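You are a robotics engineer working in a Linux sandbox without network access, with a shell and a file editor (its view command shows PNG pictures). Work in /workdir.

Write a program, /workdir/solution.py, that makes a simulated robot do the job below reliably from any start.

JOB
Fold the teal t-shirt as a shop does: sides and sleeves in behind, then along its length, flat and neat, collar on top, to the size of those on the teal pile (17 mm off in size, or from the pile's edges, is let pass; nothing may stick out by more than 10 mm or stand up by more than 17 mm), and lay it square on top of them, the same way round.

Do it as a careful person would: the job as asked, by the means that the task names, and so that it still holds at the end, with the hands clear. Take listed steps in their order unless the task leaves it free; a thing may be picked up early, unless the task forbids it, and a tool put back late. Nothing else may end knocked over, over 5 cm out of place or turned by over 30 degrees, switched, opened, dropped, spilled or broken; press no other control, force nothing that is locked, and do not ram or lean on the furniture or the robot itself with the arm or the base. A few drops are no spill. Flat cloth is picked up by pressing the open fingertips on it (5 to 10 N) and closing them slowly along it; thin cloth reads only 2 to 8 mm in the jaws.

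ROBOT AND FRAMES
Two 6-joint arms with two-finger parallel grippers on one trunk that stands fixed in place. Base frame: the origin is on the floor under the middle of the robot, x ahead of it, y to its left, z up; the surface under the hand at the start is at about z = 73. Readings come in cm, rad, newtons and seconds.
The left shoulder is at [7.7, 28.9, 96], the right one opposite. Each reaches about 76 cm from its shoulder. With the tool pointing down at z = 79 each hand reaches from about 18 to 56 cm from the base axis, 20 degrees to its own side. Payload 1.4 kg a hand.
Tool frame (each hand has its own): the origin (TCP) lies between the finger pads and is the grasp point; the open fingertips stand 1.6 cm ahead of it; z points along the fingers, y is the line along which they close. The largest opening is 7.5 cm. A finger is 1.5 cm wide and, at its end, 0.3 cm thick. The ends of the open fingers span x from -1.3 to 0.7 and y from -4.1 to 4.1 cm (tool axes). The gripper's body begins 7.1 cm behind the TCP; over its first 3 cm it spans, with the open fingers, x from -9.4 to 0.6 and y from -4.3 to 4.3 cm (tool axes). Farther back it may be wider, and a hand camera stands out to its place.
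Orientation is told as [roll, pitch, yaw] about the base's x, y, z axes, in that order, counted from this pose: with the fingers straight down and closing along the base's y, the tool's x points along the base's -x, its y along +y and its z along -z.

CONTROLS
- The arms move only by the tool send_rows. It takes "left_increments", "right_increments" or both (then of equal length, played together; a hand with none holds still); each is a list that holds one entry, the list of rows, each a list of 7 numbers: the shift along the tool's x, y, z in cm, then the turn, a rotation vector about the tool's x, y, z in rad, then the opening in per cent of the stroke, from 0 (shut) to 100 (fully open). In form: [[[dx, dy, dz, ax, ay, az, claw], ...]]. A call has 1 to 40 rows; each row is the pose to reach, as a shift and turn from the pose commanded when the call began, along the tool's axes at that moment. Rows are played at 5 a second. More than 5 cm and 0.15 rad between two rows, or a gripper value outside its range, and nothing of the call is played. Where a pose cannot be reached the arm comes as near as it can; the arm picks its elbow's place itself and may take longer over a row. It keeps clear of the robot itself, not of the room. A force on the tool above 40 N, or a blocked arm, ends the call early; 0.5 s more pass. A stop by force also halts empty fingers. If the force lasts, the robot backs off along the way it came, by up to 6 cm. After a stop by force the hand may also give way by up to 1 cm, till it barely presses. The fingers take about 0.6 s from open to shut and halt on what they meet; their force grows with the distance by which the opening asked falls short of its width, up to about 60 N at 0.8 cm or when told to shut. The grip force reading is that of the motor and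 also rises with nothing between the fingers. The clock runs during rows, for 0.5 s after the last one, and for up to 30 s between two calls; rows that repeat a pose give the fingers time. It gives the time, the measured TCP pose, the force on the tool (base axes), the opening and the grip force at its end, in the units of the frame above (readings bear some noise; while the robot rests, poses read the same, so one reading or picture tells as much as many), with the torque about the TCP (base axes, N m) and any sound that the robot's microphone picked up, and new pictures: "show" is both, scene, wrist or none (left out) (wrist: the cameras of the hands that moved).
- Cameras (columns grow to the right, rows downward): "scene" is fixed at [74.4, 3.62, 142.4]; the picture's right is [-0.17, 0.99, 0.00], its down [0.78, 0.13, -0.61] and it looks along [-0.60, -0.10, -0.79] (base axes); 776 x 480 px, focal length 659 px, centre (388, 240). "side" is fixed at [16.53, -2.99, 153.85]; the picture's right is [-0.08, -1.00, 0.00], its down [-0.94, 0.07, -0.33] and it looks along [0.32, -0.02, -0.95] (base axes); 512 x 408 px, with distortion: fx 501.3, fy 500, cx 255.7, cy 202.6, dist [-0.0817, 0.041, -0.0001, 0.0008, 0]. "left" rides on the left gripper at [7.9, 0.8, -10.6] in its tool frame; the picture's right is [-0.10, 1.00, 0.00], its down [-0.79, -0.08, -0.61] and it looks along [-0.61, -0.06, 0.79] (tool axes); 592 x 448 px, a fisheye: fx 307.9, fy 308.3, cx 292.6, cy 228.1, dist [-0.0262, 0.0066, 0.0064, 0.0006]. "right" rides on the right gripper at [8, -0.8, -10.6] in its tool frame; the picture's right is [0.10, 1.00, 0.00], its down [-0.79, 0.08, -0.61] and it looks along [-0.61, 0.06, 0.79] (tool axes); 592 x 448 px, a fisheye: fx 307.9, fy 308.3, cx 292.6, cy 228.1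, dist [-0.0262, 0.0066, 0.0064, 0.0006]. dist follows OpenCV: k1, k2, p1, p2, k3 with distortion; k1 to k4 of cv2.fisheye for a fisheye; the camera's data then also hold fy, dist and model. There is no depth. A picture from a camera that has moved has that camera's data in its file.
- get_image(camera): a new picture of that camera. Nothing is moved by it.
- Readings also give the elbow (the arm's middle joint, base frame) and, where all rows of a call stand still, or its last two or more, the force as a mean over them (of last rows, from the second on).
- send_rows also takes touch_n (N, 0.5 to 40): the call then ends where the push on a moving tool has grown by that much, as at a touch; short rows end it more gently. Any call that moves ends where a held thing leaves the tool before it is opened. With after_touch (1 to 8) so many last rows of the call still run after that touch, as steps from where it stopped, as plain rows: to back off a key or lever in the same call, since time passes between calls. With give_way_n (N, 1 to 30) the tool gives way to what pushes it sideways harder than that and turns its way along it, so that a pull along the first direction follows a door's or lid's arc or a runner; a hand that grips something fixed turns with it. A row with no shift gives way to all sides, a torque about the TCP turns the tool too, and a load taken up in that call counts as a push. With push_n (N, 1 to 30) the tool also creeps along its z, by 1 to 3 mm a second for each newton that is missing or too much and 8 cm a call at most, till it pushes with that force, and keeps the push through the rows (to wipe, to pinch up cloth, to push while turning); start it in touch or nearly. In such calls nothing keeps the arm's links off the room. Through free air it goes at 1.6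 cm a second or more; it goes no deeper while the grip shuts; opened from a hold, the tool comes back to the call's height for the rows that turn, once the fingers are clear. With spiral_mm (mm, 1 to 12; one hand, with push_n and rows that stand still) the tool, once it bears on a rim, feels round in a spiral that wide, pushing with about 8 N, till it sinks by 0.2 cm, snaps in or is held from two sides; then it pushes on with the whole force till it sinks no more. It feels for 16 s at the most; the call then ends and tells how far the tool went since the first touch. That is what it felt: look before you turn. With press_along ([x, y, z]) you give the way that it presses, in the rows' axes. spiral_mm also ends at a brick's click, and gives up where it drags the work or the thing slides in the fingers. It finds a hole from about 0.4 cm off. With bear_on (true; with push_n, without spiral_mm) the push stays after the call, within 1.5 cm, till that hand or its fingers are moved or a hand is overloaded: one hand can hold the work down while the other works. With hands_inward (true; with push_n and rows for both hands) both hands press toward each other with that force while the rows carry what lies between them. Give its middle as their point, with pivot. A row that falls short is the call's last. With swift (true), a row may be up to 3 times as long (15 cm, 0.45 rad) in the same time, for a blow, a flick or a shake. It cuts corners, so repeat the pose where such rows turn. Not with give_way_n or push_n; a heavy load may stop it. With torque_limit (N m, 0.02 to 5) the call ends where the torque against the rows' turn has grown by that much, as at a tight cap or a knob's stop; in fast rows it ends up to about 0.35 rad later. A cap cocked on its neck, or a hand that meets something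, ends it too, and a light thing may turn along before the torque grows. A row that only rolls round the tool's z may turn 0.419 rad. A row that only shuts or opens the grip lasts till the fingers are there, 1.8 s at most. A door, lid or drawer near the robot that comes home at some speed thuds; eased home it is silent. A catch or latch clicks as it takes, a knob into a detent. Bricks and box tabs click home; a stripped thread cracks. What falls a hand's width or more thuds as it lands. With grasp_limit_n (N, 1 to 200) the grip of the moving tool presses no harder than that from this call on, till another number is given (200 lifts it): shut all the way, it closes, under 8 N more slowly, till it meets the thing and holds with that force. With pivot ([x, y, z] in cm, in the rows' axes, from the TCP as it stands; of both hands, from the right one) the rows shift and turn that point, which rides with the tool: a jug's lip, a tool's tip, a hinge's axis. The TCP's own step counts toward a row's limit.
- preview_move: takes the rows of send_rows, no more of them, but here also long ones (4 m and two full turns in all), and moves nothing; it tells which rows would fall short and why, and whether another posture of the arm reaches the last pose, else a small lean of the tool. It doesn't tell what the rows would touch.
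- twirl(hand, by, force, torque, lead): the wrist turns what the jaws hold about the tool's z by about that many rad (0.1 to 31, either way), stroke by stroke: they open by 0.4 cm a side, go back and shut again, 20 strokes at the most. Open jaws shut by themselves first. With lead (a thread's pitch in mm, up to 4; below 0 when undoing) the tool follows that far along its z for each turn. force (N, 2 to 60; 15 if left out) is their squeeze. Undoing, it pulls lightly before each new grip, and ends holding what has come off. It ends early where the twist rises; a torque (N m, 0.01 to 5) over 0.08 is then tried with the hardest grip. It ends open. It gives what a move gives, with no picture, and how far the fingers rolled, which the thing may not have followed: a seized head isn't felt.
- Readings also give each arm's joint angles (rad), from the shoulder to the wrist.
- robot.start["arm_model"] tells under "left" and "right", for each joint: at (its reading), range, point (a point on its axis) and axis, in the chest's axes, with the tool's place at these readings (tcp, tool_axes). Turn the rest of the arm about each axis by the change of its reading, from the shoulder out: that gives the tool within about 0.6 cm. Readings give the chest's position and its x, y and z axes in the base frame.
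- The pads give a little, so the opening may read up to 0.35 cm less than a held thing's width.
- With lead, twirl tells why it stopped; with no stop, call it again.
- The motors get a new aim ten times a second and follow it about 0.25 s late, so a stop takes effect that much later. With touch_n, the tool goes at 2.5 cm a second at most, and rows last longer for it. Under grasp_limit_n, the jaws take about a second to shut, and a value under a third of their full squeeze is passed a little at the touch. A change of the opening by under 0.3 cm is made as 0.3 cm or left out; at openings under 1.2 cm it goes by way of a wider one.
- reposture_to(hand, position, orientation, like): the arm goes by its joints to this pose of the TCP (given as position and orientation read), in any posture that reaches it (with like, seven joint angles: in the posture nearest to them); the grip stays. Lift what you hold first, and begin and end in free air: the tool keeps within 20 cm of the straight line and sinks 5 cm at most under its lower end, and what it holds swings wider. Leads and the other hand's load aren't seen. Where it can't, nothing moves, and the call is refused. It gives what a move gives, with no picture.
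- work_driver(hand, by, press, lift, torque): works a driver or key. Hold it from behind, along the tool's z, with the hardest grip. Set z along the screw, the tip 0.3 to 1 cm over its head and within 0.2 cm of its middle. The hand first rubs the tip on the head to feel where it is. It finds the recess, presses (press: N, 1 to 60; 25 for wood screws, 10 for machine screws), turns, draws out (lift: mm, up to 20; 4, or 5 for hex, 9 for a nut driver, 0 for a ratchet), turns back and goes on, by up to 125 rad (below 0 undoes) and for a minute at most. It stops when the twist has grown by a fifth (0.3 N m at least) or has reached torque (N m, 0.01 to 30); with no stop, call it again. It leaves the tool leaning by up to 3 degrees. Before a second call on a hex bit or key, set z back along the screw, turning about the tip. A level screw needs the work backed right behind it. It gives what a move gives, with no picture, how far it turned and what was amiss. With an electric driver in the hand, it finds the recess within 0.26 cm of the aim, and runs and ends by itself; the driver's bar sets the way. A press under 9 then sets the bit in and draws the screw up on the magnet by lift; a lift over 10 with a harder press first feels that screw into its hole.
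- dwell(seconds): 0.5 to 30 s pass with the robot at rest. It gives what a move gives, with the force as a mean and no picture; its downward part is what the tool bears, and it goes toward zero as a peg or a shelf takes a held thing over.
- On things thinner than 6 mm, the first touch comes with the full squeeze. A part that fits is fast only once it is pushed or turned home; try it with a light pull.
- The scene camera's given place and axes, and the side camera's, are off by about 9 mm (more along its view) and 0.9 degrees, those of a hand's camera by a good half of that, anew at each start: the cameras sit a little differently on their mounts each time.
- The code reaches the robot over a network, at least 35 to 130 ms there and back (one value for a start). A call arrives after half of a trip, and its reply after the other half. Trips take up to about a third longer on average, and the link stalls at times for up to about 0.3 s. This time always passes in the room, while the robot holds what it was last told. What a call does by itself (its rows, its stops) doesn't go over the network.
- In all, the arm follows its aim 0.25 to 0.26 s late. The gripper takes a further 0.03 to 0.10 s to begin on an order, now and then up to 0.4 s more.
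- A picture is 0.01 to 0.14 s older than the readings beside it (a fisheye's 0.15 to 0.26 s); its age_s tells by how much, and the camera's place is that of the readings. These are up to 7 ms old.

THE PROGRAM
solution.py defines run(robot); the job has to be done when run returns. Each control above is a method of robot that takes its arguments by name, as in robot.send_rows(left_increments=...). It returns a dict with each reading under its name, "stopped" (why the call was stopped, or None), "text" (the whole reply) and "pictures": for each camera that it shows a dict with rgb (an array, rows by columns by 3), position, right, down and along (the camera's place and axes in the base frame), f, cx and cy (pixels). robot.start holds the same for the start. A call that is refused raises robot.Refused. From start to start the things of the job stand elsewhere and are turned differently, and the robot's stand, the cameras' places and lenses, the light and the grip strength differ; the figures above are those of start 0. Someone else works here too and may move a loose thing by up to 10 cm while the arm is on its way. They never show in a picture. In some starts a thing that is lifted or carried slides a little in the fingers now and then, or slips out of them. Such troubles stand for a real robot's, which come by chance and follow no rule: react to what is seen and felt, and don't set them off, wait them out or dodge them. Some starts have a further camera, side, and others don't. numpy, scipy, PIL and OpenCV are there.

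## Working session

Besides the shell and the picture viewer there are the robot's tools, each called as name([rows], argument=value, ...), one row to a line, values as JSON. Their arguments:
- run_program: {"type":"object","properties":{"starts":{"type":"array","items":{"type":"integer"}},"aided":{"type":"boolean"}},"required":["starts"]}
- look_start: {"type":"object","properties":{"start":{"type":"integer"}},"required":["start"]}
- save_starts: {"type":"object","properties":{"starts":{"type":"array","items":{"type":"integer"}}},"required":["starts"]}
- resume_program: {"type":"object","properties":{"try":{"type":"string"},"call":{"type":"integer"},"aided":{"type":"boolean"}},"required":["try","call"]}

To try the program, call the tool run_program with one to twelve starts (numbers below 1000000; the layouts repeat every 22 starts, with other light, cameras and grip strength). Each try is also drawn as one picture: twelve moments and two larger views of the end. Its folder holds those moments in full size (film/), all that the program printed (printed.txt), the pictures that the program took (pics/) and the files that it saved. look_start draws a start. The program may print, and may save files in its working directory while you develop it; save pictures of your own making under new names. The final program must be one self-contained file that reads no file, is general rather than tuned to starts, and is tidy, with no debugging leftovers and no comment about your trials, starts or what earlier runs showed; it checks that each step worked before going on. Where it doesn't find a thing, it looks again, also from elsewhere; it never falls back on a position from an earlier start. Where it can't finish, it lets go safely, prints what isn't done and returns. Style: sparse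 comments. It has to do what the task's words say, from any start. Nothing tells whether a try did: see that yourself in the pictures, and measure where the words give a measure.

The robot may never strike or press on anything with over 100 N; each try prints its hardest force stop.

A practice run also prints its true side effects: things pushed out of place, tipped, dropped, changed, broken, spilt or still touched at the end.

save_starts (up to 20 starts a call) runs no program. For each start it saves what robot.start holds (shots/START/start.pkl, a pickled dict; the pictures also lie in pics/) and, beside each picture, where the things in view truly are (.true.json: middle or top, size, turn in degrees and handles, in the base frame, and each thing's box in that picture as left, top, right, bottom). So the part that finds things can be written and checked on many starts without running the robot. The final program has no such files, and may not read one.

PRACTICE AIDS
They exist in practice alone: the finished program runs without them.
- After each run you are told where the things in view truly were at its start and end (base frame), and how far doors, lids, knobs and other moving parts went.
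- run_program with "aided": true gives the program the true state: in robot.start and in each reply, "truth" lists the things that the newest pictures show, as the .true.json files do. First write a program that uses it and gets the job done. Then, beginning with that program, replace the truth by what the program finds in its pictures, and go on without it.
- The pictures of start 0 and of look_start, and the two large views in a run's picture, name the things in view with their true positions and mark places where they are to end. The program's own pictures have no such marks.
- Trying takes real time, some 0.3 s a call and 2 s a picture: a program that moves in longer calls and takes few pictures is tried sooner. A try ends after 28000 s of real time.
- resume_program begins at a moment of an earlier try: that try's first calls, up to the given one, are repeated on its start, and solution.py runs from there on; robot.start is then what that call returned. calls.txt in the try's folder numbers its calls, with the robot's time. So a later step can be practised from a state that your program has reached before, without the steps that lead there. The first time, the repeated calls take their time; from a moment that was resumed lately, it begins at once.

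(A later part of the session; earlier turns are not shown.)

```bash
cd /workdir; tail -80 runs/054_start361/log.txt | cut -c1-260; ls runs/054_start361 runs/054_start361/pics | head -80
```

```text
      view [ 0. -0. -0.] [ 0. -0.  0.] agree 0.95
      du [-1.3 -2.3  0.  -0.4 -0.1 -0.   0.1  0.   0.1 -0.   0.1 -0.  -0.   0.1]
      dv [-0.  -0.4  1.5  0.4 -0.1 -0.  -0.  -0.   0.   0.  -0.   1.   0.2  0.8]
      neck err [-0.08 -0.69] corners [[37.8, 5.5], [39.3, -0.9], [30.1, 0.5], [33.2, 5.4]]
PLACED tug [ 0.42 -0.41] -3.7 edges [0.23 0.89 1.41 0.45]
REL centre [-1.8, -0.7, 1.2] corners [[9.4, 7.1, 1.5], [-12.3, 7.0, 1.8], [-10.2, -10.1, 0.8], [10.3, -9.5, 1.7]] neck [10.6, -1.7, 0.1] hem [[5.0, 3.2, 0.8], [6.3, -3.2, 1.2]] top 3.2
PILE [31.1, 45.5, 76.1] -89.0
#85 pat t=227.2 real=2278  
    l [20.67 38.23 84.23] err [-1.12 -0.48 -0.07] [-1.9  3.  -0. ] F [-0.5, 0.8, 2.2] w 5.55 g 0.1
#86 pat t=230.3 real=2308  
    l [22.08 38.65 84.19] err [ 0.28 -0.06 -0.12] [ 0.3 -0.5  0.2] F [-0.7, 1.3, -4.1] w 5.55 g 0.1
#87 pat t=231.5 real=2310  
    l [20.95 47.73 84.05] err [ 0.04 -0.34 -0.25] [-0.3  0.6  1.4] F [-5.5, -3.7, 0.4] w 5.55 g 0.0
#88 pat t=234.7 real=2342  
    l [20.95 48.4  84.05] err [ 0.04  0.33 -0.25] [ 0.4  0.3 -0.4] F [0.6, -0.4, -4.2] w 5.55 g 0.1
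#89 pat t=236.5 real=2343  
    l [26.88 49.49 84.4 ] err [-0.22  0.03 -0.29] [-0.7  0.6 -1.4] F [-5.8, -5.6, 0.7] w 5.55 g 0.1
#90 pat t=239.7 real=2372  
    l [27.19 49.59 84.23] err [ 0.09  0.12 -0.46] [0.1 0.5 0.6] F [-0.2, 0.1, -3.4] w 5.55 g 0.0
#91 pat t=241.5 real=2373  
    l [34.4  49.76 83.97] err [-0.19 -0.21 -0.34] [0.5 0.9 0.9] F [-9.6, -4.5, -0.5] w 5.55 g 0.1
#92 pat t=244.7 real=2396  
    l [34.51 50.   83.61] err [-0.08  0.02 -0.7 ] [-0.3  0.7 -0.5] F [0.1, -0.3, -3.4] w 5.55 g 0.1
#93 pat t=245.9 real=2398  
    l [35.36 39.15 83.89] err [-0.24 -0.27 -0.41] [-0.6  0.9 -1.3] F [8.6, 2.5, -0.9] w 5.55 g 0.0
#94 pat t=249.1 real=2422  
    l [35.63 39.31 83.76] err [ 0.03 -0.11 -0.54] [-0.1  0.4  0.6] F [-0.6, -1.4, -2.9] w 5.55 g 0.0
#95 pat t=250.9 real=2424  
    l [27.93 38.53 84.8 ] err [-0.22  0.02  0.1 ] [0.4 0.8 1.3] F [6.0, 2.5, 0.6] w 5.55 g 0.1
#96 pat t=254.1 real=2447  
    l [28.48 38.49 84.36] err [ 0.33 -0.02 -0.33] [-0.2 -0.1 -0.7] F [-0.5, -0.5, -3.7] w 5.55 g 0.2
#97 hover t=256.7 real=2450  
    l [27.01 38.88 97.27] err [-0.18 -0.05  0.18] [-0.6  0.1  0.1] F [0.7, -0.4, -3.9] w 0.0 g 38.4
    T [[36.0, 48.8, 78.0], [37.5, 42.4, 78.2], [28.4, 43.7, 77.7], [31.5, 48.6, 78.3]] [41.8, 44.2, 77.3] top 80.2
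#98 hover t=258.5 real=2453  
    l [26.38 43.73 96.54] err [-0.34 -0.17 -0.55] [-1.1  1.8  0. ] F [-4.7, -3.8, -2.1] w 0.0 g 38.1
    T [[36.0, 48.8, 78.0], [37.5, 42.4, 78.2], [28.4, 43.7, 77.7], [31.5, 48.6, 78.3]] [41.8, 44.2, 77.3] top 80.2
  FIT look_on_pile packet [-1.71 42.47 77.2 ] 1.4 cpu 0.03
      view [-0.  0. -0.] [ 0.  0. -0.] agree 0.94
      du [-1.6 -2.2  0.  -0.5 -0.1 -0.   0.1  0.  -0.  -0.1  0.1  0.6 -0.  -0. ]
      dv [ 0.  -0.1  1.5  0.5 -0.1 -0.  -0.  -0.  -0.  -0.  -0.1  1.   0.3  0.6]
      neck err [-0.12 -0.69] corners [[37.9, 5.4], [39.2, -1.0], [30.1, 0.5], [33.3, 5.3]]
PLACED pat [ 0.36 -0.3 ] -3.0 edges [0.44 0.72 1.44 0.54]
REL centre [-1.8, -0.7, 1.1] corners [[9.3, 7.3, 1.4], [-12.4, 7.1, 1.7], [-10.8, -9.8, 0.0], [10.4, -9.4, 1.5]] neck [10.7, -1.5, 0.1] hem [[5.0, 3.2, 0.8], [6.3, -3.2, 1.0]] top 3.0
PILE [31.1, 45.5, 76.1] -89.0
EXTRA
#99 hover t=260.5 real=2456  
    l [27.28 38.85 96.7 ] err [ 0.08 -0.08 -0.39] [-0.1  0.7 -0.1] F [6.1, 3.2, 3.2] w 0.0 g 38.7
    T [[36.0, 48.8, 78.0], [37.5, 42.4, 78.2], [28.4, 43.7, 77.7], [31.5, 48.6, 78.3]] [41.8, 44.2, 77.3] top 80.2
#100 hover t=262.3 real=2459  
    l [26.64 43.74 96.49] err [-0.08 -0.16 -0.61] [-0.9  1.1  0. ] F [-5.4, -4.2, -2.5] w 0.0 g 38.5
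    T [[36.0, 48.8, 78.0], [37.5, 42.4, 78.2], [28.4, 43.7, 77.7], [31.5, 48.6, 78.3]] [41.8, 44.2, 77.3] top 80.2
  FIT look_on_pile packet [-1.7  42.21 77.2 ] 1.6 cpu 0.02
      view [-0.  0. -0.] [ 0.  0. -0.] agree 0.95
      du [-1.5 -2.1  0.  -0.4 -0.1 -0.   0.1  0.  -0.1 -0.1  0.1  0.6 -0.  -0.1]
      dv [-0.  -0.   1.6  0.7 -0.1  0.  -0.  -0.  -0.   0.  -0.1  1.   0.4  0.7]
      neck err [-0.12 -0.81] corners [[37.9, 5.5], [39.2, -0.9], [30.1, 0.7], [33.4, 5.5]]
PLACED pat [ 0.37 -0.36] -2.9 edges [0.4  0.83 1.4  0.46]
REL centre [-1.8, -0.7, 1.1] corners [[9.3, 7.3, 1.4], [-12.4, 7.1, 1.7], [-10.8, -9.8, 0.0], [10.4, -9.4, 1.5]] neck [10.7, -1.5, 0.1] hem [[5.0, 3.2, 0.8], [6.3, -3.2, 1.0]] top 3.0
PILE [31.1, 45.5, 76.1] -89.0
TUG -1 [[-8.4, -6.8], [-9.1, -6.7], [-9.9, -6.5]]
#101 scoop t=264.6 real=2461  
    l [19.98 34.85 81.11] err [-1.6  -0.34 -0.2 ] [-0.7  3.9 -0.1] F [0.9, 1.3, 1.3] w 4.97 g 0.0
#102 scoop t=267.4 real=2495  
    l [20.92 35.16 76.85] err [-0.66 -0.02 -0.56] [-0.   1.8 -0.7] F [0.4, -2.0, 2.3] w 4.97 g 0.1
#103 scoop t=269.4 real=2517  
    l [23.02 35.85 76.46] err [ 0.53 -0.34 -0.96] [-1.1 -1.1 -0.2] F [-6.0, -1.4, 1.8] w 2.25 g 0.0
#104 scoop t=271.2 real=2535  
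    l [23.55 36.29 76.36] err [ 0.62 -0.37 -1.05] [-1.3 -1.  -0.2] F [-2.6, -2.0, 1.6] w 0.0 g 21.9
#105 scoop t=272.2 real=2547  
    l [23.35 36.41 78.85] err [ 0.43 -0.25 -0.16] [-0.9 -0.8 -0.4] F [-0.3, -1.7, -4.3] w 0.0 g 21.5
SETBACK Setback('the cloth is not in the fingers')
#106 let_go t=274.6 real=2565  
    l [24.85 34.64 85.  ] err [-0.08 -0.02 -0.01] [-0.1  0.4 -0.2] F [-0.3, 1.5, -3.8] w 2.5 g 0.0
#107 let_go t=276.8 real=2567  
    r [ 33.9  -31.83 107.45] err [-0.1   0.17  0.45] [ -0.6 -10.2  -0.1] F [-0.3, -1.4, -5.3] w 2.48 g 0.1
#108 go_home t=279.5 real=2573  
    l [34.95 22.31 98.75] err [-0.05  0.31 -0.25] [0.4 0.5 0.2] F [-6.5, 2.7, -3.2] w 0.0 g 37.6
    r [ 35.07 -21.89  98.52] err [ 0.07  0.11 -0.48] [-0.2  0.7 -0. ] F [0.2, -2.0, 3.1] w 0.0 g 35.4
    T [[36.6, 48.7, 78.0], [37.7, 42.2, 78.3], [28.6, 44.1, 77.7], [32.0, 48.7, 78.3]] [41.7, 43.0, 77.3] top 80.2
runs/054_start361:
aims.pkl
c001.pkl
c002.pkl
c005.pkl
c008.pkl
c009.pkl
c017.pkl
c018.pkl
c026.pkl
c030.pkl
c031.pkl
c040.pkl
c041.pkl
c048.pkl
c052.pkl
c053.pkl
c060.pkl
c061.pkl
c062.pkl
c064.pkl
c065.pkl
c074.pkl
c075.pkl
c083.pkl
c084.pkl
c097.pkl
c098.pkl
c099.pkl
c100.pkl
c108.pkl
calls.txt
film
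film.png
log.txt
pics
printed.txt
solution.py

runs/054_start361/pics:
000_left.json
000_left.png
000_right.json
000_right.png
000_scene.json
000_scene.png
000_side.json
000_side.png
001_left.json
001_left.png
002_left.json
002_left.png
002_right.json
002_right.png
006_left.json
006_left.png
006_right.json
006_right.png
011_left.json
011_left.png
011_right.json
011_right.png
012_left.json
012_left.png
012_right.json
012_right.png
024_left.json
024_left.png
024_right.json
024_right.png
025_left.json
025_left.png
025_right.json
025_right.png
036_left.json
036_left.png
036_right.json
036_right.png
042_left.json
042_left.png
```

```bash
cd /workdir; grep -n -A28 "^TUG" runs/054_start361/log.txt | cut -c1-220 | head -60; grep -n "PILE\|PLACED\|REL" runs/054_start361/log.txt | cut -c1-240; cat src/x14.py src/x19.py
```

```text
344:TUG -1 [[-8.1, -6.8], [-8.9, -6.9], [-9.8, -6.9]]
345-#76 scoop t=208.8 real=2095  
346-    l [20.69 34.95 81.33] err [-1.21 -0.25  0.02] [-0.9  3.3 -0.2] F [0.7, 0.0, 1.8] w 4.95 g 0.1
347-#77 scoop t=211.5 real=2140  
348-    l [21.73 35.23 78.29] err [-0.16  0.03  0.88] [ 0.5  1.  -0.5] F [0.2, -4.2, 22.1] w 4.9 g 0.1
349-#78 scoop t=213.3 real=2192  
350-    l [21.84 36.14 78.31] err [-0.89 -0.11  0.9 ] [ 0.2  3.  -0. ] F [-4.5, -5.2, 15.6] w 2.5 g 0.0
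351-#79 scoop t=215.1 real=2223  
352-    l [22.58 36.95 78.21] err [-0.56  0.19  0.8 ] [ 0.6  2.5 -0.4] F [-4.2, -3.3, 13.3] w 0.0 g 38.8
353-#80 scoop t=216.3 real=2243  
354-    l [23.38 37.15 79.32] err [0.24 0.39 0.31] [ 0.8 -0.1 -0.6] F [-0.3, -0.8, -3.6] w 0.0 g 39.1
355-SETBACK Setback('the cloth is not in the fingers')
356-#81 let_go t=218.7 real=2266  
357-    l [25.33 34.84 85.17] err [0.19 0.08 0.16] [-0.1 -0.6 -0.2] F [-0.1, 2.0, -4.1] w 2.5 g 0.0
358-#82 let_go t=221.2 real=2269  
359-    r [ 32.2  -34.11 100.78] err [ 0.2  -0.11 -0.22] [0.5 0.6 0.3] F [-7.0, -1.0, -4.9] w 2.48 g 0.1
360-#83 hover t=223.8 real=2273  
361-    l [27.11 39.18 96.8 ] err [-0.08  0.26 -0.29] [-0.1  1.1  0.1] F [-3.4, -1.0, -2.1] w 0.0 g 37.9
362-    T [[36.0, 48.8, 78.0], [37.5, 42.4, 78.4], [28.3, 43.7, 77.7], [31.4, 48.6, 78.3]] [41.7, 44.0, 77.3] top 80.4
363-#84 hover t=225.6 real=2276  
364-    l [26.71 43.92 96.66] err [-0.01  0.02 -0.43] [-0.6  0.7  0.1] F [-6.8, -4.6, -3.8] w 0.0 g 37.4
365-    T [[36.0, 48.8, 78.0], [37.5, 42.4, 78.4], [28.3, 43.7, 77.7], [31.4, 48.6, 78.3]] [41.7, 44.0, 77.3] top 80.4
366-  FIT look_on_pile packet [-1.79 42.87 77.2 ] 0.6 cpu 0.01
367-      view [ 0. -0. -0.] [ 0. -0.  0.] agree 0.95
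368-      du [-1.3 -2.3  0.  -0.4 -0.1 -0.   0.1  0.   0.1 -0.   0.1 -0.  -0.   0.1]
369-      dv [-0.  -0.4  1.5  0.4 -0.1 -0.  -0.  -0.   0.   0.  -0.   1.   0.2  0.8]
370-      neck err [-0.08 -0.69] corners [[37.8, 5.5], [39.3, -0.9], [30.1, 0.5], [33.2, 5.4]]
371-PLACED tug [ 0.42 -0.41] -3.7 edges [0.23 0.89 1.41 0.45]
372-REL centre [-1.8, -0.7, 1.2] corners [[9.4, 7.1, 1.5], [-12.3, 7.0, 1.8], [-10.2, -10.1, 0.8], [10.3, -9.5, 1.7]] neck [10.6, -1.7, 0.1] hem [[5.0, 3.2, 0.8], [6.3, -3.2, 1.2]] top 3.2
--
427:TUG -1 [[-8.4, -6.8], [-9.1, -6.7], [-9.9, -6.5]]
428-#101 scoop t=264.6 real=2461  
429-    l [19.98 34.85 81.11] err [-1.6  -0.34 -0.2 ] [-0.7  3.9 -0.1] F [0.9, 1.3, 1.3] w 4.97 g 0.0
430-#102 scoop t=267.4 real=2495  
431-    l [20.92 35.16 76.85] err [-0.66 -0.02 -0.56] [-0.   1.8 -0.7] F [0.4, -2.0, 2.3] w 4.97 g 0.1
432-#103 scoop t=269.4 real=2517  
433-    l [23.02 35.85 76.46] err [ 0.53 -0.34 -0.96] [-1.1 -1.1 -0.2] F [-6.0, -1.4, 1.8] w 2.25 g 0.0
434-#104 scoop t=271.2 real=2535  
435-    l [23.55 36.29 76.36] err [ 0.62 -0.37 -1.05] [-1.3 -1.  -0.2] F [-2.6, -2.0, 1.6] w 0.0 g 21.9
436-#105 scoop t=272.2 real=2547  
437-    l [23.35 36.41 78.85] err [ 0.43 -0.25 -0.16] [-0.9 -0.8 -0.4] F [-0.3, -1.7, -4.3] w 0.0 g 21.5
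438-SETBACK Setback('the cloth is not in the fingers')
439-#106 let_go t=274.6 real=2565  
440-    l [24.85 34.64 85.  ] err [-0.08 -0.02 -0.01] [-0.1  0.4 -0.2] F [-0.3, 1.5, -3.8] w 2.5 g 0.0
441-#107 let_go t=276.8 real=2567  
442-    r [ 33.9  -31.83 107.45] err [-0.1   0.17  0.45] [ -0.6 -10.2  -0.1] F [-0.3, -1.4, -5.3] w 2.48 g 0.1
443-#108 go_home t=279.5 real=2573  
444-    l [34.95 22.31 98.75] err [-0.05  0.31 -0.25] [0.4 0.5 0.2] F [-6.5, 2.7, -3.2] w 0.0 g 37.6
445-    r [ 35.07 -21.89  98.52] err [ 0.07  0.11 -0.48] [-0.2  0.7 -0. ] F [0.2, -2.0, 3.1] w 0.0 g 35.4
446-    T [[36.6, 48.7, 78.0], [37.7, 42.2, 78.3], [28.6, 44.1, 77.7], [32.0, 48.7, 78.3]] [41.7, 43.0, 77.3] top 80.2
341:PLACED tow [0.88 0.35] 1.0 edges [0.47 0.23 1.5  1.19]
342:REL centre [-1.1, 0.7, 1.2] corners [[9.6, 8.6, 1.5], [-11.7, 8.5, 1.9], [-10.0, -8.9, 0.5], [11.3, -7.3, 2.0]] neck [11.3, 0.2, 0.1] hem [[5.4, 4.4, 0.7], [6.9, -1.8, 1.1]] top 3.2
343:PILE [30.8, 44.9, 76.1] -85.0
371:PLACED tug [ 0.42 -0.41] -3.7 edges [0.23 0.89 1.41 0.45]
372:REL centre [-1.8, -0.7, 1.2] corners [[9.4, 7.1, 1.5], [-12.3, 7.0, 1.8], [-10.2, -10.1, 0.8], [10.3, -9.5, 1.7]] neck [10.6, -1.7, 0.1] hem [[5.0, 3.2, 0.8], [6.3, -3.2, 1.2]] top 3.2
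373:PILE [31.1, 45.5, 76.1] -89.0
409:PLACED pat [ 0.36 -0.3 ] -3.0 edges [0.44 0.72 1.44 0.54]
410:REL centre [-1.8, -0.7, 1.1] corners [[9.3, 7.3, 1.4], [-12.4, 7.1, 1.7], [-10.8, -9.8, 0.0], [10.4, -9.4, 1.5]] neck [10.7, -1.5, 0.1] hem [[5.0, 3.2, 0.8], [6.3, -3.2, 1.0]] top 3.0
411:PILE [31.1, 45.5, 76.1] -89.0
424:PLACED pat [ 0.37 -0.36] -2.9 edges [0.4  0.83 1.4  0.46]
425:REL centre [-1.8, -0.7, 1.1] corners [[9.3, 7.3, 1.4], [-12.4, 7.1, 1.7], [-10.8, -9.8, 0.0], [10.4, -9.4, 1.5]] neck [10.7, -1.5, 0.1] hem [[5.0, 3.2, 0.8], [6.3, -3.2, 1.0]] top 3.0
426:PILE [31.1, 45.5, 76.1] -89.0


def note(J, packet, tag):
    P = J.pile; M = packet.middle(); C = P.local(packet.frame(*packet.corners.T))
    log('PLACED', tag, P.local(M.o), np.degrees(M.yaw - P.yaw).round(1), 'edges', np.r_[-C.min(0), C.max(0)] - [HALF_LENGTH, HALF_WIDTH] * 2); rel()
_look0 = Job.look_on_pile
def _look(self):
    try: packet = _look0(self)
    except Setback: rel(); raise
    note(self, packet, DBG.get('tag')); return packet
Job.look_on_pile = _look
_draw0 = Job.draw
def _draw(self, pin, side, keys):
    DBG['tag'] = 'tow' if len(keys) > 3 else 'tug'; log('TUG' if len(keys) == 3 else 'WAY', side, np.array(keys)[:, :2].round(1).tolist()); _draw0(self, pin, side, keys)
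Job.draw = _draw
_tow0 = Job.tow
def _tow(self, packet):
    P = self.pile; S = packet.middle(); log('GRIP', P.local(S.o), np.degrees(S.yaw - P.yaw).round(1), 'w', [round(float(packet.edge(u, 1) + packet.edge(u, -1)), 1) for u in (23, 32, 42)]); _tow0(self, packet)
Job.tow = _tow
_pat0 = Job.pat
def _pat(self):
    DBG['tag'] = 'pat'; _pat0(self)
Job.pat = _pat
def mock_patch(M):
    global rel
    rel = lambda: None; DBG["mock"] = True
def _force(self, packet, side, move):
    P, S, pin = self.pile, packet.middle(), self.corner(packet, side); held = P.local(pin(0, 0.5 * side)); t = np.degrees(S.yaw - P.yaw); move = np.array(move)
    self.draw(pin, side, [(*held, 2.5, t, 0), (*held + move / 2, 3, t + side * 2, 0), (*held + move, 1.7, t + side * 4, 0)])
    return self.look_on_pile()
_do0 = Job.do
def _do(self):
    try: _do0(self)
    finally:
        if DBG.get('tag') == 'pat' and self.tugs < 2:
            log('EXTRA'); packet = self.look_on_pile()
            for side in (-1, 1): packet = _force(self, packet, side, (-1.5, -0.3 * side))
Job.do = _do
_rel0 = rel
def rel():
    _rel0(); p = _truth('folded teal t-shirt')
    if p: log('PILE', p['centre'], p['yaw'])
```

```bash
cd /workdir; for d in runs/054_start*; do echo == $d; grep -A12 "^TUG" $d/log.txt | grep -E "TUG|^    l" | awk '/TUG/{print; n=0; next} {n++; if(n>=2&&n<=5) print}' | cut -c1-140; done 2>/dev/null | head -170
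```

```text
== runs/054_start104821
TUG -1 [[-7.8, -6.5], [-8.6, -6.3], [-9.3, -6.2]]
    l [39.14 31.1  77.48] err [-0.23 -0.07  0.13] [ 0.1  0.1 -0.2] F [-3.3, -0.9, 12.7] w 5.0 g 0.1
    l [39.58 32.61 77.57] err [-0.2   0.16  0.22] [ 0.8  0.2 -0.3] F [-8.3, -2.2, 8.0] w 2.55 g 0.1
    l [39.76 33.24 77.6 ] err [-0.23  0.16  0.25] [ 1.1  0.4 -0.3] F [-7.9, -1.3, 8.9] w 0.85 g 6.9
    l [39.71 33.39 78.77] err [-0.28  0.32 -0.18] [ 1.3  0.3 -0.5] F [-0.1, -0.9, -4.0] w 0.67 g 12.1
TUG 1 [[-8.5, 7.3], [-9.3, 7.1], [-10.0, 7.0]]
    l [31.1  45.52 77.68] err [ 0.01 -0.08  0.33] [-0.2 -0.   0.6] F [-1.5, 0.8, 12.9] w 5.0 g 0.0
    l [32.38 44.91 77.67] err [ 0.03 -0.2   0.32] [-1.  -0.2  0.4] F [-6.7, -1.5, 7.5] w 2.18 g 0.3
    l [32.85 44.71 77.62] err [-0.11 -0.17  0.27] [-0.9 -0.4  0.3] F [-7.1, -3.3, 7.5] w 0.81 g 8.6
    l [33.16 44.54 78.93] err [ 0.2  -0.34 -0.02] [-0.8 -0.9  0.4] F [-0.5, 1.1, -4.6] w 0.78 g 7.0
== runs/054_start183771
TUG -1 [[-8.7, -5.5], [-9.4, -5.4], [-10.2, -5.2]]
    l [34.74 43.62 77.87] err [0.11 0.14 0.52] [ 0.9 -0.2 -0.8] F [-1.1, -1.0, 15.9] w 4.99 g 0.0
    l [36.02 44.07 77.95] err [0.12 0.14 0.59] [ 1.1  0.3 -0.7] F [-5.8, -2.6, 10.6] w 2.21 g 0.1
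    l [36.72 44.36 77.96] err [0.2  0.21 0.61] [ 1.1 -0.1 -0.6] F [-5.9, -3.4, 10.7] w 0.44 g 11.0
    l [36.67 44.54 79.03] err [0.15 0.39 0.07] [ 1.4  0.  -0.5] F [-0.7, -1.8, -4.3] w 0.41 g 10.3
TUG 1 [[-10.2, 6.6], [-11.0, 6.5], [-11.7, 6.3]]
    l [40.33 57.4  77.88] err [-0.08 -0.08  0.55] [-0.  -0.2  0.7] F [-0.6, 1.0, 11.2] w 5.01 g 0.1
    l [40.83 56.25 77.96] err [0.01 0.07 0.64] [ 0.  -0.5  0.5] F [6.4, 4.4, 7.2] w 2.58 g 0.6
    l [41.02 55.75 78.01] err [0.01 0.19 0.68] [ 0.3 -0.5  0.5] F [5.1, 5.0, 7.6] w 0.87 g 5.4
    l [41.05 55.59 79.09] err [0.04 0.03 0.16] [ 0.2 -0.   0.4] F [4.8, 5.9, -3.3] w 0.57 g 10.1
== runs/054_start263622
TUG -1 [[-8.3, -6.2], [-9.0, -6.1], [-9.8, -5.9]]
    l [31.04 46.82 78.1 ] err [-0.17  0.11  0.75] [ 1.   0.5 -0.9] F [-1.9, -2.0, 19.3] w 5.0 g 0.0
    l [32.02 47.08 78.07] err [-0.48 -0.03  0.72] [ 0.9  1.5 -0.8] F [-6.7, -3.3, 18.8] w 2.38 g 0.0
    l [32.74 47.35 78.11] err [-0.38  0.04  0.76] [ 1.1  1.4 -0.6] F [-5.5, -2.3, 16.1] w 0.38 g 10.5
    l [33.   47.49 79.24] err [-0.12  0.19  0.29] [ 1.5  0.5 -0.5] F [0.7, -0.2, -5.4] w 0.38 g 10.0
TUG 1 [[-8.6, 6.8], [-9.4, 6.6], [-10.1, 6.5]]
    l [38.42 60.78 77.59] err [-0.14 -0.03  0.23] [ 0.4 -0.1  0.2] F [-5.8, -3.9, 11.7] w 4.93 g 0.0
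    l [38.95 59.4  77.83] err [ 0.06 -0.1   0.47] [-0.3 -1.   0.5] F [9.0, 9.9, 7.7] w 2.2 g 1.6
    l [39.1  58.96 77.84] err [0.05 0.09 0.48] [-0.1 -1.1  0.6] F [7.6, 8.8, 6.5] w 1.05 g 5.9
    l [39.09 58.68 78.95] err [ 0.05 -0.19 -0.  ] [-0.4 -0.6  0.4] F [-2.4, -0.4, -2.8] w 0.63 g 10.9
== runs/054_start292
TUG -1 [[-7.7, -6.0], [-8.5, -6.6], [-9.3, -7.2]]
    l [40.51 31.97 77.93] err [0.01 0.16 0.58] [ 0.3 -0.1 -0.5] F [2.4, -1.3, 12.9] w 4.98 g 0.1
    l [41.17 32.93 77.98] err [-0.   -0.05  0.63] [ 0.9 -0.  -0.7] F [-9.0, -3.7, 10.0] w 2.62 g 0.0
    l [41.69 33.74 77.93] err [0.2  0.2  0.58] [ 1.1 -0.3 -0.6] F [-9.9, -2.3, 9.1] w 0.35 g 13.0
    l [41.51 33.93 78.86] err [ 0.01  0.39 -0.1 ] [ 1.1 -0.1 -0.6] F [-0.6, -1.2, -4.1] w 0.35 g 10.9
TUG -1 [[-8.6, -6.3], [-9.3, -6.2], [-10.1, -6.0]]
    l [39.74 31.5  77.93] err [0.05 0.12 0.58] [ 0.5 -0.1 -0.5] F [-0.2, -1.4, 12.4] w 4.98 g 0.1
    l [40.4  32.59 77.93] err [-0.01  0.07  0.58] [ 1.2 -0.1 -0.4] F [-8.7, -2.9, 10.2] w 2.42 g 0.0
    l [40.9  33.31 77.95] err [0.16 0.22 0.6 ] [ 1.3 -0.3 -0.4] F [-9.5, -1.5, 9.6] w 0.27 g 57.9
    l [40.8  33.45 78.87] err [ 0.06  0.37 -0.08] [ 1.3 -0.1 -0.3] F [-0.9, -1.7, -3.8] w 0.37 g 11.1
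TUG 1 [[-8.8, 6.6], [-9.6, 6.4], [-10.3, 6.3]]
    l [36.04 46.71 78.61] err [ 0.07 -0.05  1.26] [-0.4 -0.4  0.3] F [-2.0, -0.2, 15.4] w 5.01 g 0.0
    l [37.18 45.88 78.65] err [ 0.11 -0.09  1.29] [-1.1 -0.5  0.2] F [-6.7, -1.4, 12.7] w 2.18 g 0.0
    l [37.74 45.51 78.64] err [ 0.13 -0.09  1.29] [-1.2 -0.6  0. ] F [-7.6, -2.3, 11.3] w 0.66 g 7.3
    l [37.83 45.26 79.2 ] err [ 0.23 -0.34  0.25] [-1.2 -0.7  0.4] F [-0.3, 2.6, -2.9] w 0.64 g 5.8
== runs/054_start319
TUG -1 [[-9.6, -5.1], [-10.3, -5.0], [-11.1, -4.8]]
    l [43.93 38.14 77.47] err [-0.46  0.03  0.11] [0.2 0.4 0.1] F [1.2, -0.5, 11.5] w 4.98 g 0.1
    l [44.64 39.2  77.55] err [-0.55  0.01  0.2 ] [0.8 1.1 0.1] F [-9.0, -2.5, 7.7] w 2.55 g 0.3
    l [44.98 39.85 77.55] err [-0.6   0.14  0.2 ] [ 1.1  1.3 -0.2] F [-7.3, -2.8, 8.8] w 0.93 g 5.7
    l [45.04 39.92 78.87] err [-0.54  0.2  -0.08] [ 1.3  1.  -0.2] F [-0.5, -0.8, -4.2] w 0.63 g 23.1
TUG 1 [[-8.9, 7.4], [-9.7, 7.3], [-10.4, 7.1]]
    l [40.73 53.12 77.81] err [-0.5  -0.03  0.46] [0.6 0.2 0.1] F [-4.2, -1.9, 10.4] w 4.98 g 0.1
    l [41.8  52.26 77.85] err [-0.51 -0.08  0.49] [-0.4  0.3  0.6] F [-7.8, -4.9, 7.8] w 2.22 g 0.2
    l [42.39 51.89 77.87] err [-0.44 -0.06  0.52] [-0.2  0.2  0.5] F [-5.9, -2.2, 9.1] w 0.39 g 18.4
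    l [42.57 51.71 78.86] err [-0.27 -0.24 -0.09] [-0.3  0.   0.6] F [0.3, 1.8, -2.7] w 0.36 g 17.4
== runs/054_start361
TUG -1 [[-8.1, -6.8], [-8.9, -6.9], [-9.8, -6.9]]
    l [21.73 35.23 78.29] err [-0.16  0.03  0.88] [ 0.5  1.  -0.5] F [0.2, -4.2, 22.1] w 4.9 g 0.1
    l [21.84 36.14 78.31] err [-0.89 -0.11  0.9 ] [ 0.2  3.  -0. ] F [-4.5, -5.2, 15.6] w 2.5 g 0.0
    l [22.58 36.95 78.21] err [-0.56  0.19  0.8 ] [ 0.6  2.5 -0.4] F [-4.2, -3.3, 13.3] w 0.0 g 38.8
    l [23.38 37.15 79.32] err [0.24 0.39 0.31] [ 0.8 -0.1 -0.6] F [-0.3, -0.8, -3.6] w 0.0 g 39.1
TUG -1 [[-8.4, -6.8], [-9.1, -6.7], [-9.9, -6.5]]
    l [20.92 35.16 76.85] err [-0.66 -0.02 -0.56] [-0.   1.8 -0.7] F [0.4, -2.0, 2.3] w 4.97 g 0.1
    l [23.02 35.85 76.46] err [ 0.53 -0.34 -0.96] [-1.1 -1.1 -0.2] F [-6.0, -1.4, 1.8] w 2.25 g 0.0
    l [23.55 36.29 76.36] err [ 0.62 -0.37 -1.05] [-1.3 -1.  -0.2] F [-2.6, -2.0, 1.6] w 0.0 g 21.9
    l [23.35 36.41 78.85] err [ 0.43 -0.25 -0.16] [-0.9 -0.8 -0.4] F [-0.3, -1.7, -4.3] w 0.0 g 21.5
== runs/054_start380
TUG -1 [[-8.5, -6.2], [-9.2, -6.1], [-10.0, -5.9]]
    l [39.49 31.49 78.04] err [-0.05  0.14  0.69] [ 0.5  0.  -0.4] F [-2.3, -0.8, 12.7] w 5.03 g 0.0
    l [40.29 32.71 78.  ] err [0.03 0.22 0.65] [ 1.2  0.1 -0.3] F [-8.8, -3.7, 9.4] w 2.15 g 0.0
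    l [40.61 33.28 77.98] err [0.01 0.24 0.63] [ 1.2 -0.1 -0.1] F [-8.3, -1.5, 9.5] w 0.5 g 8.2
    l [40.5  33.42 79.11] err [-0.1   0.39  0.15] [ 1.2  0.1 -0. ] F [-0.4, -0.8, -4.3] w 0.35 g 10.4
TUG 1 [[-9.1, 6.3], [-9.9, 6.2], [-10.6, 6.0]]
    l [35.54 46.45 78.51] err [0.   0.16 1.16] [ 0.4 -0.3  0.6] F [-0.9, 0.6, 16.0] w 5.03 g 0.1
    l [36.67 45.65 78.59] err [0.03 0.15 1.23] [-0.4 -0.3  0.4] F [-5.7, -0.1, 13.2] w 2.2 g 0.1
    l [37.24 45.28 78.57] err [0.07 0.16 1.22] [-0.5 -0.5  0.6] F [-5.2, -0.5, 11.9] w 0.57 g 5.3
    l [37.33 45.13 79.12] err [0.16 0.01 0.17] [-0.4 -0.7  0.7] F [2.1, 2.6, -3.4] w 0.38 g 10.9
== runs/054_start402
TUG -1 [[-8.0, -5.9], [-9.1, -5.8], [-10.1, -5.6]]
    l [40.38 31.94 78.01] err [0.16 0.27 0.66] [ 0.9 -0.3 -0.1] F [4.3, -0.3, 12.3] w 4.96 g 0.1
    l [41.06 33.38 78.03] err [0.19 0.52 0.68] [ 1.3 -0.1 -0.2] F [-8.5, -0.9, 9.1] w 2.18 g 0.1
    l [41.43 33.98 77.98] err [0.26 0.55 0.63] [ 1.2 -0.4 -0.7] F [-8.2, -2.2, 7.5] w 0.48 g 6.9
    l [41.11 34.36 79.07] err [-0.07  0.94  0.12] [ 1.   0.  -0.4] F [-1.6, -1.0, -4.1] w 0.45 g 6.3
TUG -1 [[-9.7, -5.2], [-10.5, -5.0], [-11.2, -4.9]]
    l [38.11 32.25 77.97] err [-0.12  0.16  0.61] [ 0.4  0.2 -0.2] F [-0.2, 0.0, 11.9] w 4.94 g 0.1
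    l [38.95 33.45 77.96] err [-0.06  0.25  0.61] [ 0.7  0.6 -0.5] F [-7.9, -3.4, 9.1] w 2.42 g 0.0
    l [39.39 34.12 77.95] err [0.01 0.39 0.59] [ 0.9  0.  -0.4] F [-7.9, -2.7, 9.1] w 0.45 g 20.0
    l [39.47 34.31 79.21] err [0.09 0.58 0.26] [ 0.9  0.4 -0.4] F [-0.9, -1.6, -4.4] w 0.42 g 19.3
TUG 1 [[-9.0, 7.6], [-9.7, 7.5], [-10.5, 7.3]]
    l [35.64 47.81 78.64] err [0.02 0.23 1.29] [-0.3  0.1  0.4] F [2.2, 4.2, 15.5] w 5.02 g 0.1
    l [36.62 47.12 78.73] err [-0.07  0.37  1.38] [-0.8 -0.   0.1] F [-5.5, -3.2, 11.6] w 2.59 g 0.1
    l [37.24 46.67 78.71] err [0.04 0.32 1.36] [-0.8 -0.1  0.1] F [-6.4, -2.8, 11.5] w 0.77 g 6.1
    l [37.31 46.42 79.42] err [0.12 0.07 0.47] [-1.  -0.2  0.4] F [0.6, 1.6, -4.1] w 0.5 g 10.6
== runs/054_start407
TUG -1 [[-9.3, -5.2], [-10.0, -5.1], [-10.8, -4.9]]
    l [44.78 38.14 77.48] err [-0.04  0.11  0.13] [ 0.3 -0.1 -0.5] F [-2.8, -1.2, 10.4] w 4.99 g 0.1
    l [45.43 39.48 77.53] err [-0.15  0.34  0.18] [ 1.2  0.6 -0.6] F [-8.2, -3.0, 7.7] w 2.26 g 0.1
    l [45.78 39.96 77.51] err [-0.16  0.28  0.16] [ 1.2  0.6 -0.4] F [-9.1, -3.1, 8.1] w 0.9 g 6.2
    l [45.75 40.02 78.58] err [-0.19  0.34 -0.37] [ 1.4  0.5 -0.5] F [-0.4, 0.0, -4.1] w 0.61 g 23.2
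TUG 1 [[-8.9, 7.4], [-9.6, 7.2], [-10.4, 7.1]]
    l [41.21 53.36 77.75] err [-0.06  0.25  0.39] [ 0.6 -0.2  0.3] F [0.0, 2.6, 10.9] w 4.99 g 0.1
    l [42.25 52.46 77.76] err [-0.1   0.16  0.4 ] [-0.2 -0.   0.4] F [-9.9, -5.0, 8.0] w 2.23 g 0.0
    l [42.8  52.08 77.76] err [-0.06  0.17  0.41] [-0.3 -0.3  0.2] F [-9.8, -4.4, 6.9] w 0.81 g 6.6
    l [43.   51.84 78.95] err [ 0.14 -0.08  0.  ] [-0.4 -0.5  0.3] F [2.1, 2.7, -3.2] w 0.61 g 14.0
== runs/054_start562605
TUG -1 [[-9.5, -5.8], [-10.3, -5.7], [-11.0, -5.5]]
    l [32.3  44.44 77.84] err [-0.04  0.15  0.49] [ 0.9  0.2 -0.5] F [-3.5, -2.0, 16.4] w 4.94 g 0.0
    l [33.39 45.02 77.88] err [-0.2   0.21  0.53] [ 1.1  1.  -0.4] F [-4.8, -2.9, 12.6] w 2.4 g 0.2
    l [34.21 45.34 77.91] err [0.02 0.29 0.56] [ 1.3  0.5 -0.3] F [-5.2, -2.7, 10.7] w 0.59 g 9.5
    l [34.17 45.39 79.14] err [-0.02  0.34  0.19] [ 1.4 -0.  -0.2] F [1.2, -2.6, -4.3] w 0.57 g 7.4
TUG 1 [[-10.1, 6.6], [-10.9, 6.4], [-11.6, 6.3]]
    l [37.05 58.57 77.95] err [-0.2  -0.15  0.59] [-0.1  0.1  0.4] F [-2.4, 0.2, 12.5] w 5.02 g 0.1
    l [37.66 57.36 78.04] err [-0.07 -0.1   0.69] [-0.2 -0.1  0.5] F [5.9, 7.1, 8.1] w 2.32 g 1.0
    l [37.83 56.97 78.06] err [-0.13  0.11  0.71] [-0.  -0.3  0.4] F [7.3, 7.9, 8.2] w 0.65 g 6.3
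    l [37.69 56.75 78.89] err [-0.27 -0.11 -0.07] [-0.2  0.4  0.4] F [-2.4, 1.4, -3.0] w 0.43 g 11.0
== runs/054_start642459
TUG -1 [[-8.8, -5.4], [-9.5, -5.3], [-10.3, -5.1]]
    l [40.37 33.64 77.96] err [-0.03  0.03  0.61] [ 0.6 -0.3 -0.6] F [-1.2, -0.2, 12.4] w 5.04 g 0.1
    l [41.11 34.78 77.93] err [-0.11  0.1   0.58] [ 1.   0.2 -0.3] F [-8.5, -2.0, 8.5] w 2.49 g 0.0
    l [41.68 35.42 77.93] err [0.06 0.22 0.58] [ 1.2 -0.2 -0.3] F [-7.9, -2.1, 9.4] w 0.67 g 8.7
    l [41.63 35.53 78.94] err [ 0.01  0.33 -0.01] [ 1.2  0.3 -0.4] F [-1.2, -1.2, -3.8] w 0.39 g 38.8
TUG 1 [[-9.1, 8.1], [-9.8, 7.9], [-10.6, 7.8]]
    l [37.51 49.85 78.18] err [0.08 0.12 0.83] [ 0.4 -0.4 -0.2] F [0.7, 1.5, 13.0] w 4.96 g 0.0
    l [38.53 48.96 78.22] err [0.08 0.11 0.86] [-0.6 -0.6  0.2] F [-9.0, -3.1, 9.6] w 2.46 g 0.0
    l [39.04 48.5  78.19] err [0.1  0.08 0.84] [-0.6 -0.4  0.4] F [-8.9, -4.1, 8.5] w 0.39 g 10.6
    l [39.07 48.39 78.98] err [ 0.13 -0.03  0.03] [-0.7 -0.5  0.3] F [1.0, 1.5, -3.5] w 0.39 g 10.3
== runs/054_start892018
TUG -1 [[-8.2, -6.7], [-9.0, -6.8], [-9.7, -6.9]]
    l [39.88 31.13 78.12] err [-0.1   0.14  0.77] [ 0.3  0.3 -0.1] F [2.4, -1.2, 13.8] w 5.02 g 0.1
    l [40.57 32.26 78.05] err [-0.11  0.11  0.7 ] [ 1.2  0.4 -0.6] F [-8.2, -3.1, 9.5] w 2.46 g 0.1
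    l [41.02 32.95 78.  ] err [0.01 0.24 0.65] [ 1.2  0.4 -0.5] F [-5.1, -1.5, 11.4] w 0.24 g 8.6
    l [41.02 33.21 79.08] err [0.01 0.51 0.13] [ 1.1 -0.1 -0.1] F [0.4, -1.1, -3.8] w 0.24 g 8.6
TUG -1 [[-8.7, -5.9], [-9.4, -5.8], [-10.2, -5.6]]
    l [39.38 31.88 78.01] err [0.08 0.2  0.66] [ 1.4 -0.3 -0.3] F [-1.5, 0.1, 13.7] w 5.04 g 0.1
    l [40.14 33.05 78.02] err [0.09 0.25 0.67] [ 1.3 -0.3 -0.2] F [-8.9, -3.1, 10.0] w 2.49 g 0.0
    l [40.66 33.7  77.98] err [0.25 0.36 0.63] [ 1.4 -0.5 -0.2] F [-5.9, -1.8, 9.8] w 0.55 g 5.8
    l [40.32 33.92 78.98] err [-0.08  0.58  0.03] [ 1.2  0.1 -0.2] F [0.5, -0.8, -5.2] w 0.42 g 11.5
TUG 1 [[-8.8, 7.1], [-9.6, 6.9], [-10.3, 6.8]]
    l [35.77 47.26 78.55] err [-0.02  0.01  1.2 ] [ 0.1 -0.   0.2] F [-1.8, 0.3, 14.9] w 4.93 g 0.1
    l [36.89 46.48 78.62] err [0.03 0.07 1.27] [-0.6 -0.4  0.2] F [-8.1, -2.1, 12.3] w 2.09 g 0.1
    l [37.38 46.1  78.63] err [0.01 0.09 1.28] [-0.6 -0.4  0.3] F [-5.9, -1.4, 12.4] w 0.57 g 8.7
    l [37.46 45.95 79.16] err [ 0.09 -0.06  0.2 ] [-0.6 -0.6  0.6] F [0.2, 2.0, -3.2] w 0.55 g 6.7
```

```bash
cd /workdir; for d in runs/054_start*; do echo == $d; grep -E "^PLACED|^REL|^TUG|^EXTRA" $d/log.txt | awk '/EXTRA/{exit} {print}' | cut -c1-210 | head -7; done
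```

```text
== runs/054_start104821
PLACED tow [ 0.26 -0.09] -1.5 edges [-0.36  1.35  0.26  0.77]
REL centre [-1.0, 0.2, 1.2] corners [[8.2, 9.5, 1.3], [-11.2, 8.7, 1.6], [-10.3, -9.0, 1.3], [9.4, -10.0, 1.7]] neck [9.9, -1.1, 0.6] hem [[7.8, 2.7, 1.4], [8.8, -1.3, 0.9]] top 3.3
PLACED pat [0.58 0.01] -1.1 edges [-0.39  1.27  0.98  1.  ]
REL centre [-0.9, 0.2, 1.1] corners [[8.2, 9.5, 1.4], [-11.0, 8.7, 1.5], [-10.4, -8.9, 1.2], [9.5, -10.3, 2.2]] neck [9.9, -1.1, 0.6] hem [[7.8, 2.4, 1.3], [8.8, -1.4, 1.0]] top 3.3
== runs/054_start183771
PLACED tow [-0.15  0.9 ] 4.1 edges [ 1.24 -0.88  0.79  1.16]
REL centre [-1.7, 0.9, 1.3] corners [[-12.2, 7.8, 1.5], [-10.6, -8.4, 1.7], [11.4, -6.3, 1.0], [8.5, 10.7, 0.3]] neck [10.6, 2.5, 0.1] hem [[6.1, 1.9, 1.4], [6.2, 0.6, 1.2]] top 3.5
PLACED pat [-0.24  0.97] 3.3 edges [ 1.27 -0.88  0.91  1.23]
REL centre [-1.6, 1.0, 1.2] corners [[-12.3, 7.9, 1.4], [-10.8, -8.1, 1.2], [11.2, -6.5, 1.1], [8.4, 10.8, 0.1]] neck [10.4, 2.5, 0.1] hem [[6.0, 2.0, 1.5], [6.2, 0.5, 1.1]] top 3.2
== runs/054_start263622
PLACED tow [0.51 0.19] 0.4 edges [-0.28  0.23  0.97  0.47]
REL centre [-1.0, 0.5, 1.2] corners [[-11.2, 8.3, 1.2], [-9.9, -8.9, 0.2], [9.3, -8.8, 0.1], [8.5, 10.1, 1.7]] neck [10.0, 0.3, 0.1] hem [[7.9, 2.7, 0.7], [8.5, -2.1, 1.0]] top 3.2
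PLACED pat [0.4  0.34] 1.1 edges [-0.22  0.24  0.75  1.1 ]
REL centre [-0.9, 0.6, 1.1] corners [[-11.1, 8.3, 1.3], [-10.4, -8.7, 1.0], [9.3, -8.7, 0.1], [8.5, 10.7, 1.4]] neck [10.1, 0.5, 0.1] hem [[7.9, 2.7, 0.7], [8.5, -2.1, 0.9]] top 3.0
== runs/054_start292
PLACED tow [0.95 0.67] 2.0 edges [-0.46 -0.36  1.47  1.  ]
REL centre [-0.2, 0.9, 1.2] corners [[9.5, 10.0, 0.8], [-10.1, 8.8, 1.3], [-9.5, -8.4, 0.5], [11.4, -6.8, 3.0]] neck [11.5, 0.4, -0.2] hem [[7.8, 1.5, 1.4], [8.7, -1.6, 0.7]] top 3.4
TUG -1 [[-7.7, -6.0], [-8.5, -6.6], [-9.3, -7.2]]
PLACED tug [0.24 0.08] 0.3 edges [0.27 0.3  0.69 0.57]
REL centre [-1.1, 0.2, 1.2] corners [[8.7, 9.8, 0.3], [-10.6, 8.5, 1.2], [-10.6, -8.6, 1.4], [9.9, -8.2, 3.2]] neck [10.5, -0.7, 0.1] hem [[6.9, 0.7, 1.4], [7.7, -2.6, 1.0]] top 3.4
PLACED pat [0.12 0.18] 0.6 edges [0.31 0.06 0.57 0.57]
REL centre [-1.1, 0.2, 1.1] corners [[8.7, 9.9, 0.3], [-10.6, 8.6, 0.7], [-10.8, -8.6, 1.2], [9.9, -8.6, 2.8]] neck [10.5, -0.7, 0.1] hem [[6.9, 0.7, 1.4], [7.8, -2.6, 0.9]] top 3.0
== runs/054_start319
PLACED tow [-0.14 -0.09] -6.4 edges [0.74 0.47 0.69 0.38]
REL centre [-2.0, 0.4, 1.3] corners [[9.6, 6.8, 1.7], [-11.2, 8.3, 1.4], [-12.4, -6.6, 2.3], [9.0, -8.7, 2.1]] neck [9.7, -3.3, 0.7] hem [[6.2, 2.0, 0.9], [6.6, -0.6, 1.1]] top 3.6
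PLACED pat [-0.18 -0.23] -7.3 edges [0.96 0.77 1.07 0.28]
REL centre [-1.9, 0.3, 1.2] corners [[9.6, 6.6, 1.8], [-11.1, 8.3, 0.2], [-12.4, -6.7, 1.8], [8.8, -9.5, 1.1]] neck [9.6, -3.5, 0.6] hem [[6.2, 2.0, 0.9], [6.6, -0.8, 0.9]] top 3.3
== runs/054_start361
PLACED tow [0.88 0.35] 1.0 edges [0.47 0.23 1.5  1.19]
REL centre [-1.1, 0.7, 1.2] corners [[9.6, 8.6, 1.5], [-11.7, 8.5, 1.9], [-10.0, -8.9, 0.5], [11.3, -7.3, 2.0]] neck [11.3, 0.2, 0.1] hem [[5.4, 4.4, 0.7], [6.9, -1.8, 1.1]] top 3.2
TUG -1 [[-8.1, -6.8], [-8.9, -6.9], [-9.8, -6.9]]
PLACED tug [ 0.42 -0.41] -3.7 edges [0.23 0.89 1.41 0.45]
REL centre [-1.8, -0.7, 1.2] corners [[9.4, 7.1, 1.5], [-12.3, 7.0, 1.8], [-10.2, -10.1, 0.8], [10.3, -9.5, 1.7]] neck [10.6, -1.7, 0.1] hem [[5.0, 3.2, 0.8], [6.3, -3.2, 1.2]] top 3.2
PLACED pat [ 0.36 -0.3 ] -3.0 edges [0.44 0.72 1.44 0.54]
REL centre [-1.8, -0.7, 1.1] corners [[9.3, 7.3, 1.4], [-12.4, 7.1, 1.7], [-10.8, -9.8, 0.0], [10.4, -9.4, 1.5]] neck [10.7, -1.5, 0.1] hem [[5.0, 3.2, 0.8], [6.3, -3.2, 1.0]] top 3.0
== runs/054_start380
PLACED tow [ 0.16 -0.2 ] -0.6 edges [ 0.2  -0.15  0.59 -0.68]
REL centre [-1.3, 0.2, 1.3] corners [[8.8, 8.2, 0.4], [-10.9, 8.0, 1.2], [-10.1, -9.0, 1.2], [8.9, -7.8, 0.8]] neck [10.1, 0.7, 1.8] hem [[8.0, 0.9, 1.1], [8.4, -2.8, 0.6]] top 3.9
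PLACED pat [ 0.29 -0.05] -0.2 edges [ 0.26 -0.29  1.21 -0.36]
REL centre [-1.3, 0.1, 1.2] corners [[8.7, 8.2, 0.6], [-10.8, 8.4, 1.6], [-10.6, -8.9, 0.7], [8.9, -7.8, 0.7]] neck [10.0, 0.8, 1.8] hem [[8.1, 0.8, 1.2], [8.4, -2.8, 0.6]] top 3.9
== runs/054_start402
PLACED tow [1.01 0.81] 3.0 edges [-0.21 -0.53  2.13  1.14]
REL centre [-0.7, 1.2, 1.3] corners [[9.3, 10.3, 0.3], [-10.9, 8.6, 2.2], [-10.1, -8.1, 0.8], [11.7, -7.2, 1.0]] neck [11.8, 1.0, -0.1] hem [[6.3, 3.4, 0.8], [7.5, -0.2, 1.0]] top 3.6
TUG -1 [[-8.0, -5.9], [-9.1, -5.8], [-10.1, -5.6]]
PLACED tug [0.22 0.5 ] -3.1 edges [0.66 0.22 1.33 1.06]
REL centre [-1.6, 1.1, 1.3] corners [[9.5, 9.1, 0.6], [-11.0, 9.5, 1.9], [-12.3, -6.1, 0.7], [9.5, -9.1, 0.9]] neck [10.5, -0.8, 0.1] hem [[5.7, 2.5, 1.0], [6.4, -1.3, 1.1]] top 3.6
PLACED pat [0.12 0.58] -3.3 edges [0.8  0.27 1.23 1.22]
REL centre [-1.6, 1.1, 1.2] corners [[9.5, 9.2, 0.6], [-10.9, 9.7, 1.5], [-12.3, -6.1, 0.8], [9.6, -9.0, 0.8]] neck [10.5, -0.8, 0.1] hem [[5.7, 2.5, 0.9], [6.4, -1.3, 1.0]] top 3.3
== runs/054_start407
PLACED tow [-0.06  0.09] -4.8 edges [0.69 0.43 0.7  0.16]
REL centre [-1.4, 0.1, 1.3] corners [[9.7, 8.3, 0.5], [-11.3, 8.9, 2.1], [-11.9, -7.4, 1.2], [9.7, -8.2, 1.6]] neck [10.2, 0.1, 0.1] hem [[7.5, 3.0, 1.4], [6.1, -0.6, 1.3]] top 3.3
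PLACED pat [-0.08  0.12] -5.1 edges [0.85 0.54 0.88 0.21]
REL centre [-1.3, 0.1, 1.2] corners [[9.7, 8.2, 0.4], [-11.2, 8.9, 2.2], [-11.9, -7.4, 1.2], [9.7, -8.5, 1.5]] neck [10.3, 0.1, 0.1] hem [[7.4, 3.0, 1.5], [6.1, -0.5, 1.2]] top 3.1
== runs/054_start562605
PLACED tow [-0.52 -0.22] -2.6 edges [ 1.05  0.86 -0.08  0.29]
REL centre [-2.0, -0.2, 1.3] corners [[-12.3, 7.8, 0.8], [-11.8, -8.4, 1.2], [9.5, -8.8, 2.0], [8.9, 8.6, 1.5]] neck [9.9, -0.7, 0.1] hem [[6.0, 1.3, 1.0], [6.2, -1.9, 1.4]] top 3.3
PLACED pat [-0.6  -0.07] -2.1 edges [ 0.99  0.88 -0.21  0.38]
REL centre [-2.0, -0.2, 1.1] corners [[-12.3, 7.8, 0.9], [-11.9, -8.2, 0.7], [9.3, -9.0, 0.8], [8.9, 9.0, 0.9]] neck [9.8, -0.5, 0.1] hem [[6.0, 1.3, 1.0], [6.1, -1.7, 1.1]] top 3.0
== runs/054_start642459
PLACED tow [0.2  0.45] -1.3 edges [ 0.33 -0.11  0.85  0.5 ]
REL centre [-1.2, 0.5, 1.3] corners [[9.0, 9.6, 1.5], [-11.2, 8.6, 2.2], [-10.9, -7.7, 2.5], [10.3, -8.1, 2.3]] neck [10.3, 0.7, 0.1] hem [[6.5, 1.0, 1.2], [7.2, -1.7, 1.0]] top 3.5
PLACED pat [0.   0.55] -2.3 edges [ 0.47 -0.09  0.51  0.64]
REL centre [-1.2, 0.5, 1.2] corners [[8.9, 9.7, 1.6], [-11.1, 8.4, 1.0], [-10.9, -7.7, 2.1], [10.2, -8.5, 1.8]] neck [10.3, 0.6, 0.1] hem [[6.4, 1.0, 1.2], [7.2, -1.8, 1.0]] top 3.2
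== runs/054_start892018
PLACED tow [0.52 0.31] 1.2 edges [ 0.36 -0.15  1.65  1.  ]
REL centre [-0.8, 0.5, 1.2] corners [[8.9, 9.0, 2.1], [-11.2, 8.4, 2.1], [-9.1, -9.3, 0.9], [10.9, -7.9, 2.8]] neck [10.7, 0.2, 0.1] hem [[7.1, 2.4, 0.7], [8.9, -1.7, 1.5]] top 3.6
TUG -1 [[-8.2, -6.7], [-9.0, -6.8], [-9.7, -6.9]]
PLACED tug [0.4  0.25] -0.6 edges [0.33 0.46 1.18 0.99]
REL centre [-1.0, 0.5, 1.2] corners [[8.9, 8.8, 2.1], [-11.2, 8.5, 2.0], [-9.8, -8.5, 0.7], [10.1, -8.9, 2.4]] neck [10.6, -0.1, 0.2] hem [[7.1, 2.3, 0.7], [8.7, -2.0, 1.6]] top 3.6
PLACED pat [0.29 0.19] -1.6 edges [0.41 0.68 0.92 0.93]
REL centre [-0.9, 0.6, 1.1] corners [[9.1, 8.9, 1.9], [-10.9, 8.9, 1.7], [-9.8, -8.5, 0.6], [10.1, -9.2, 1.7]] neck [10.6, -0.1, 0.1] hem [[7.1, 2.3, 0.7], [8.7, -2.0, 1.6]] top 3.1
```

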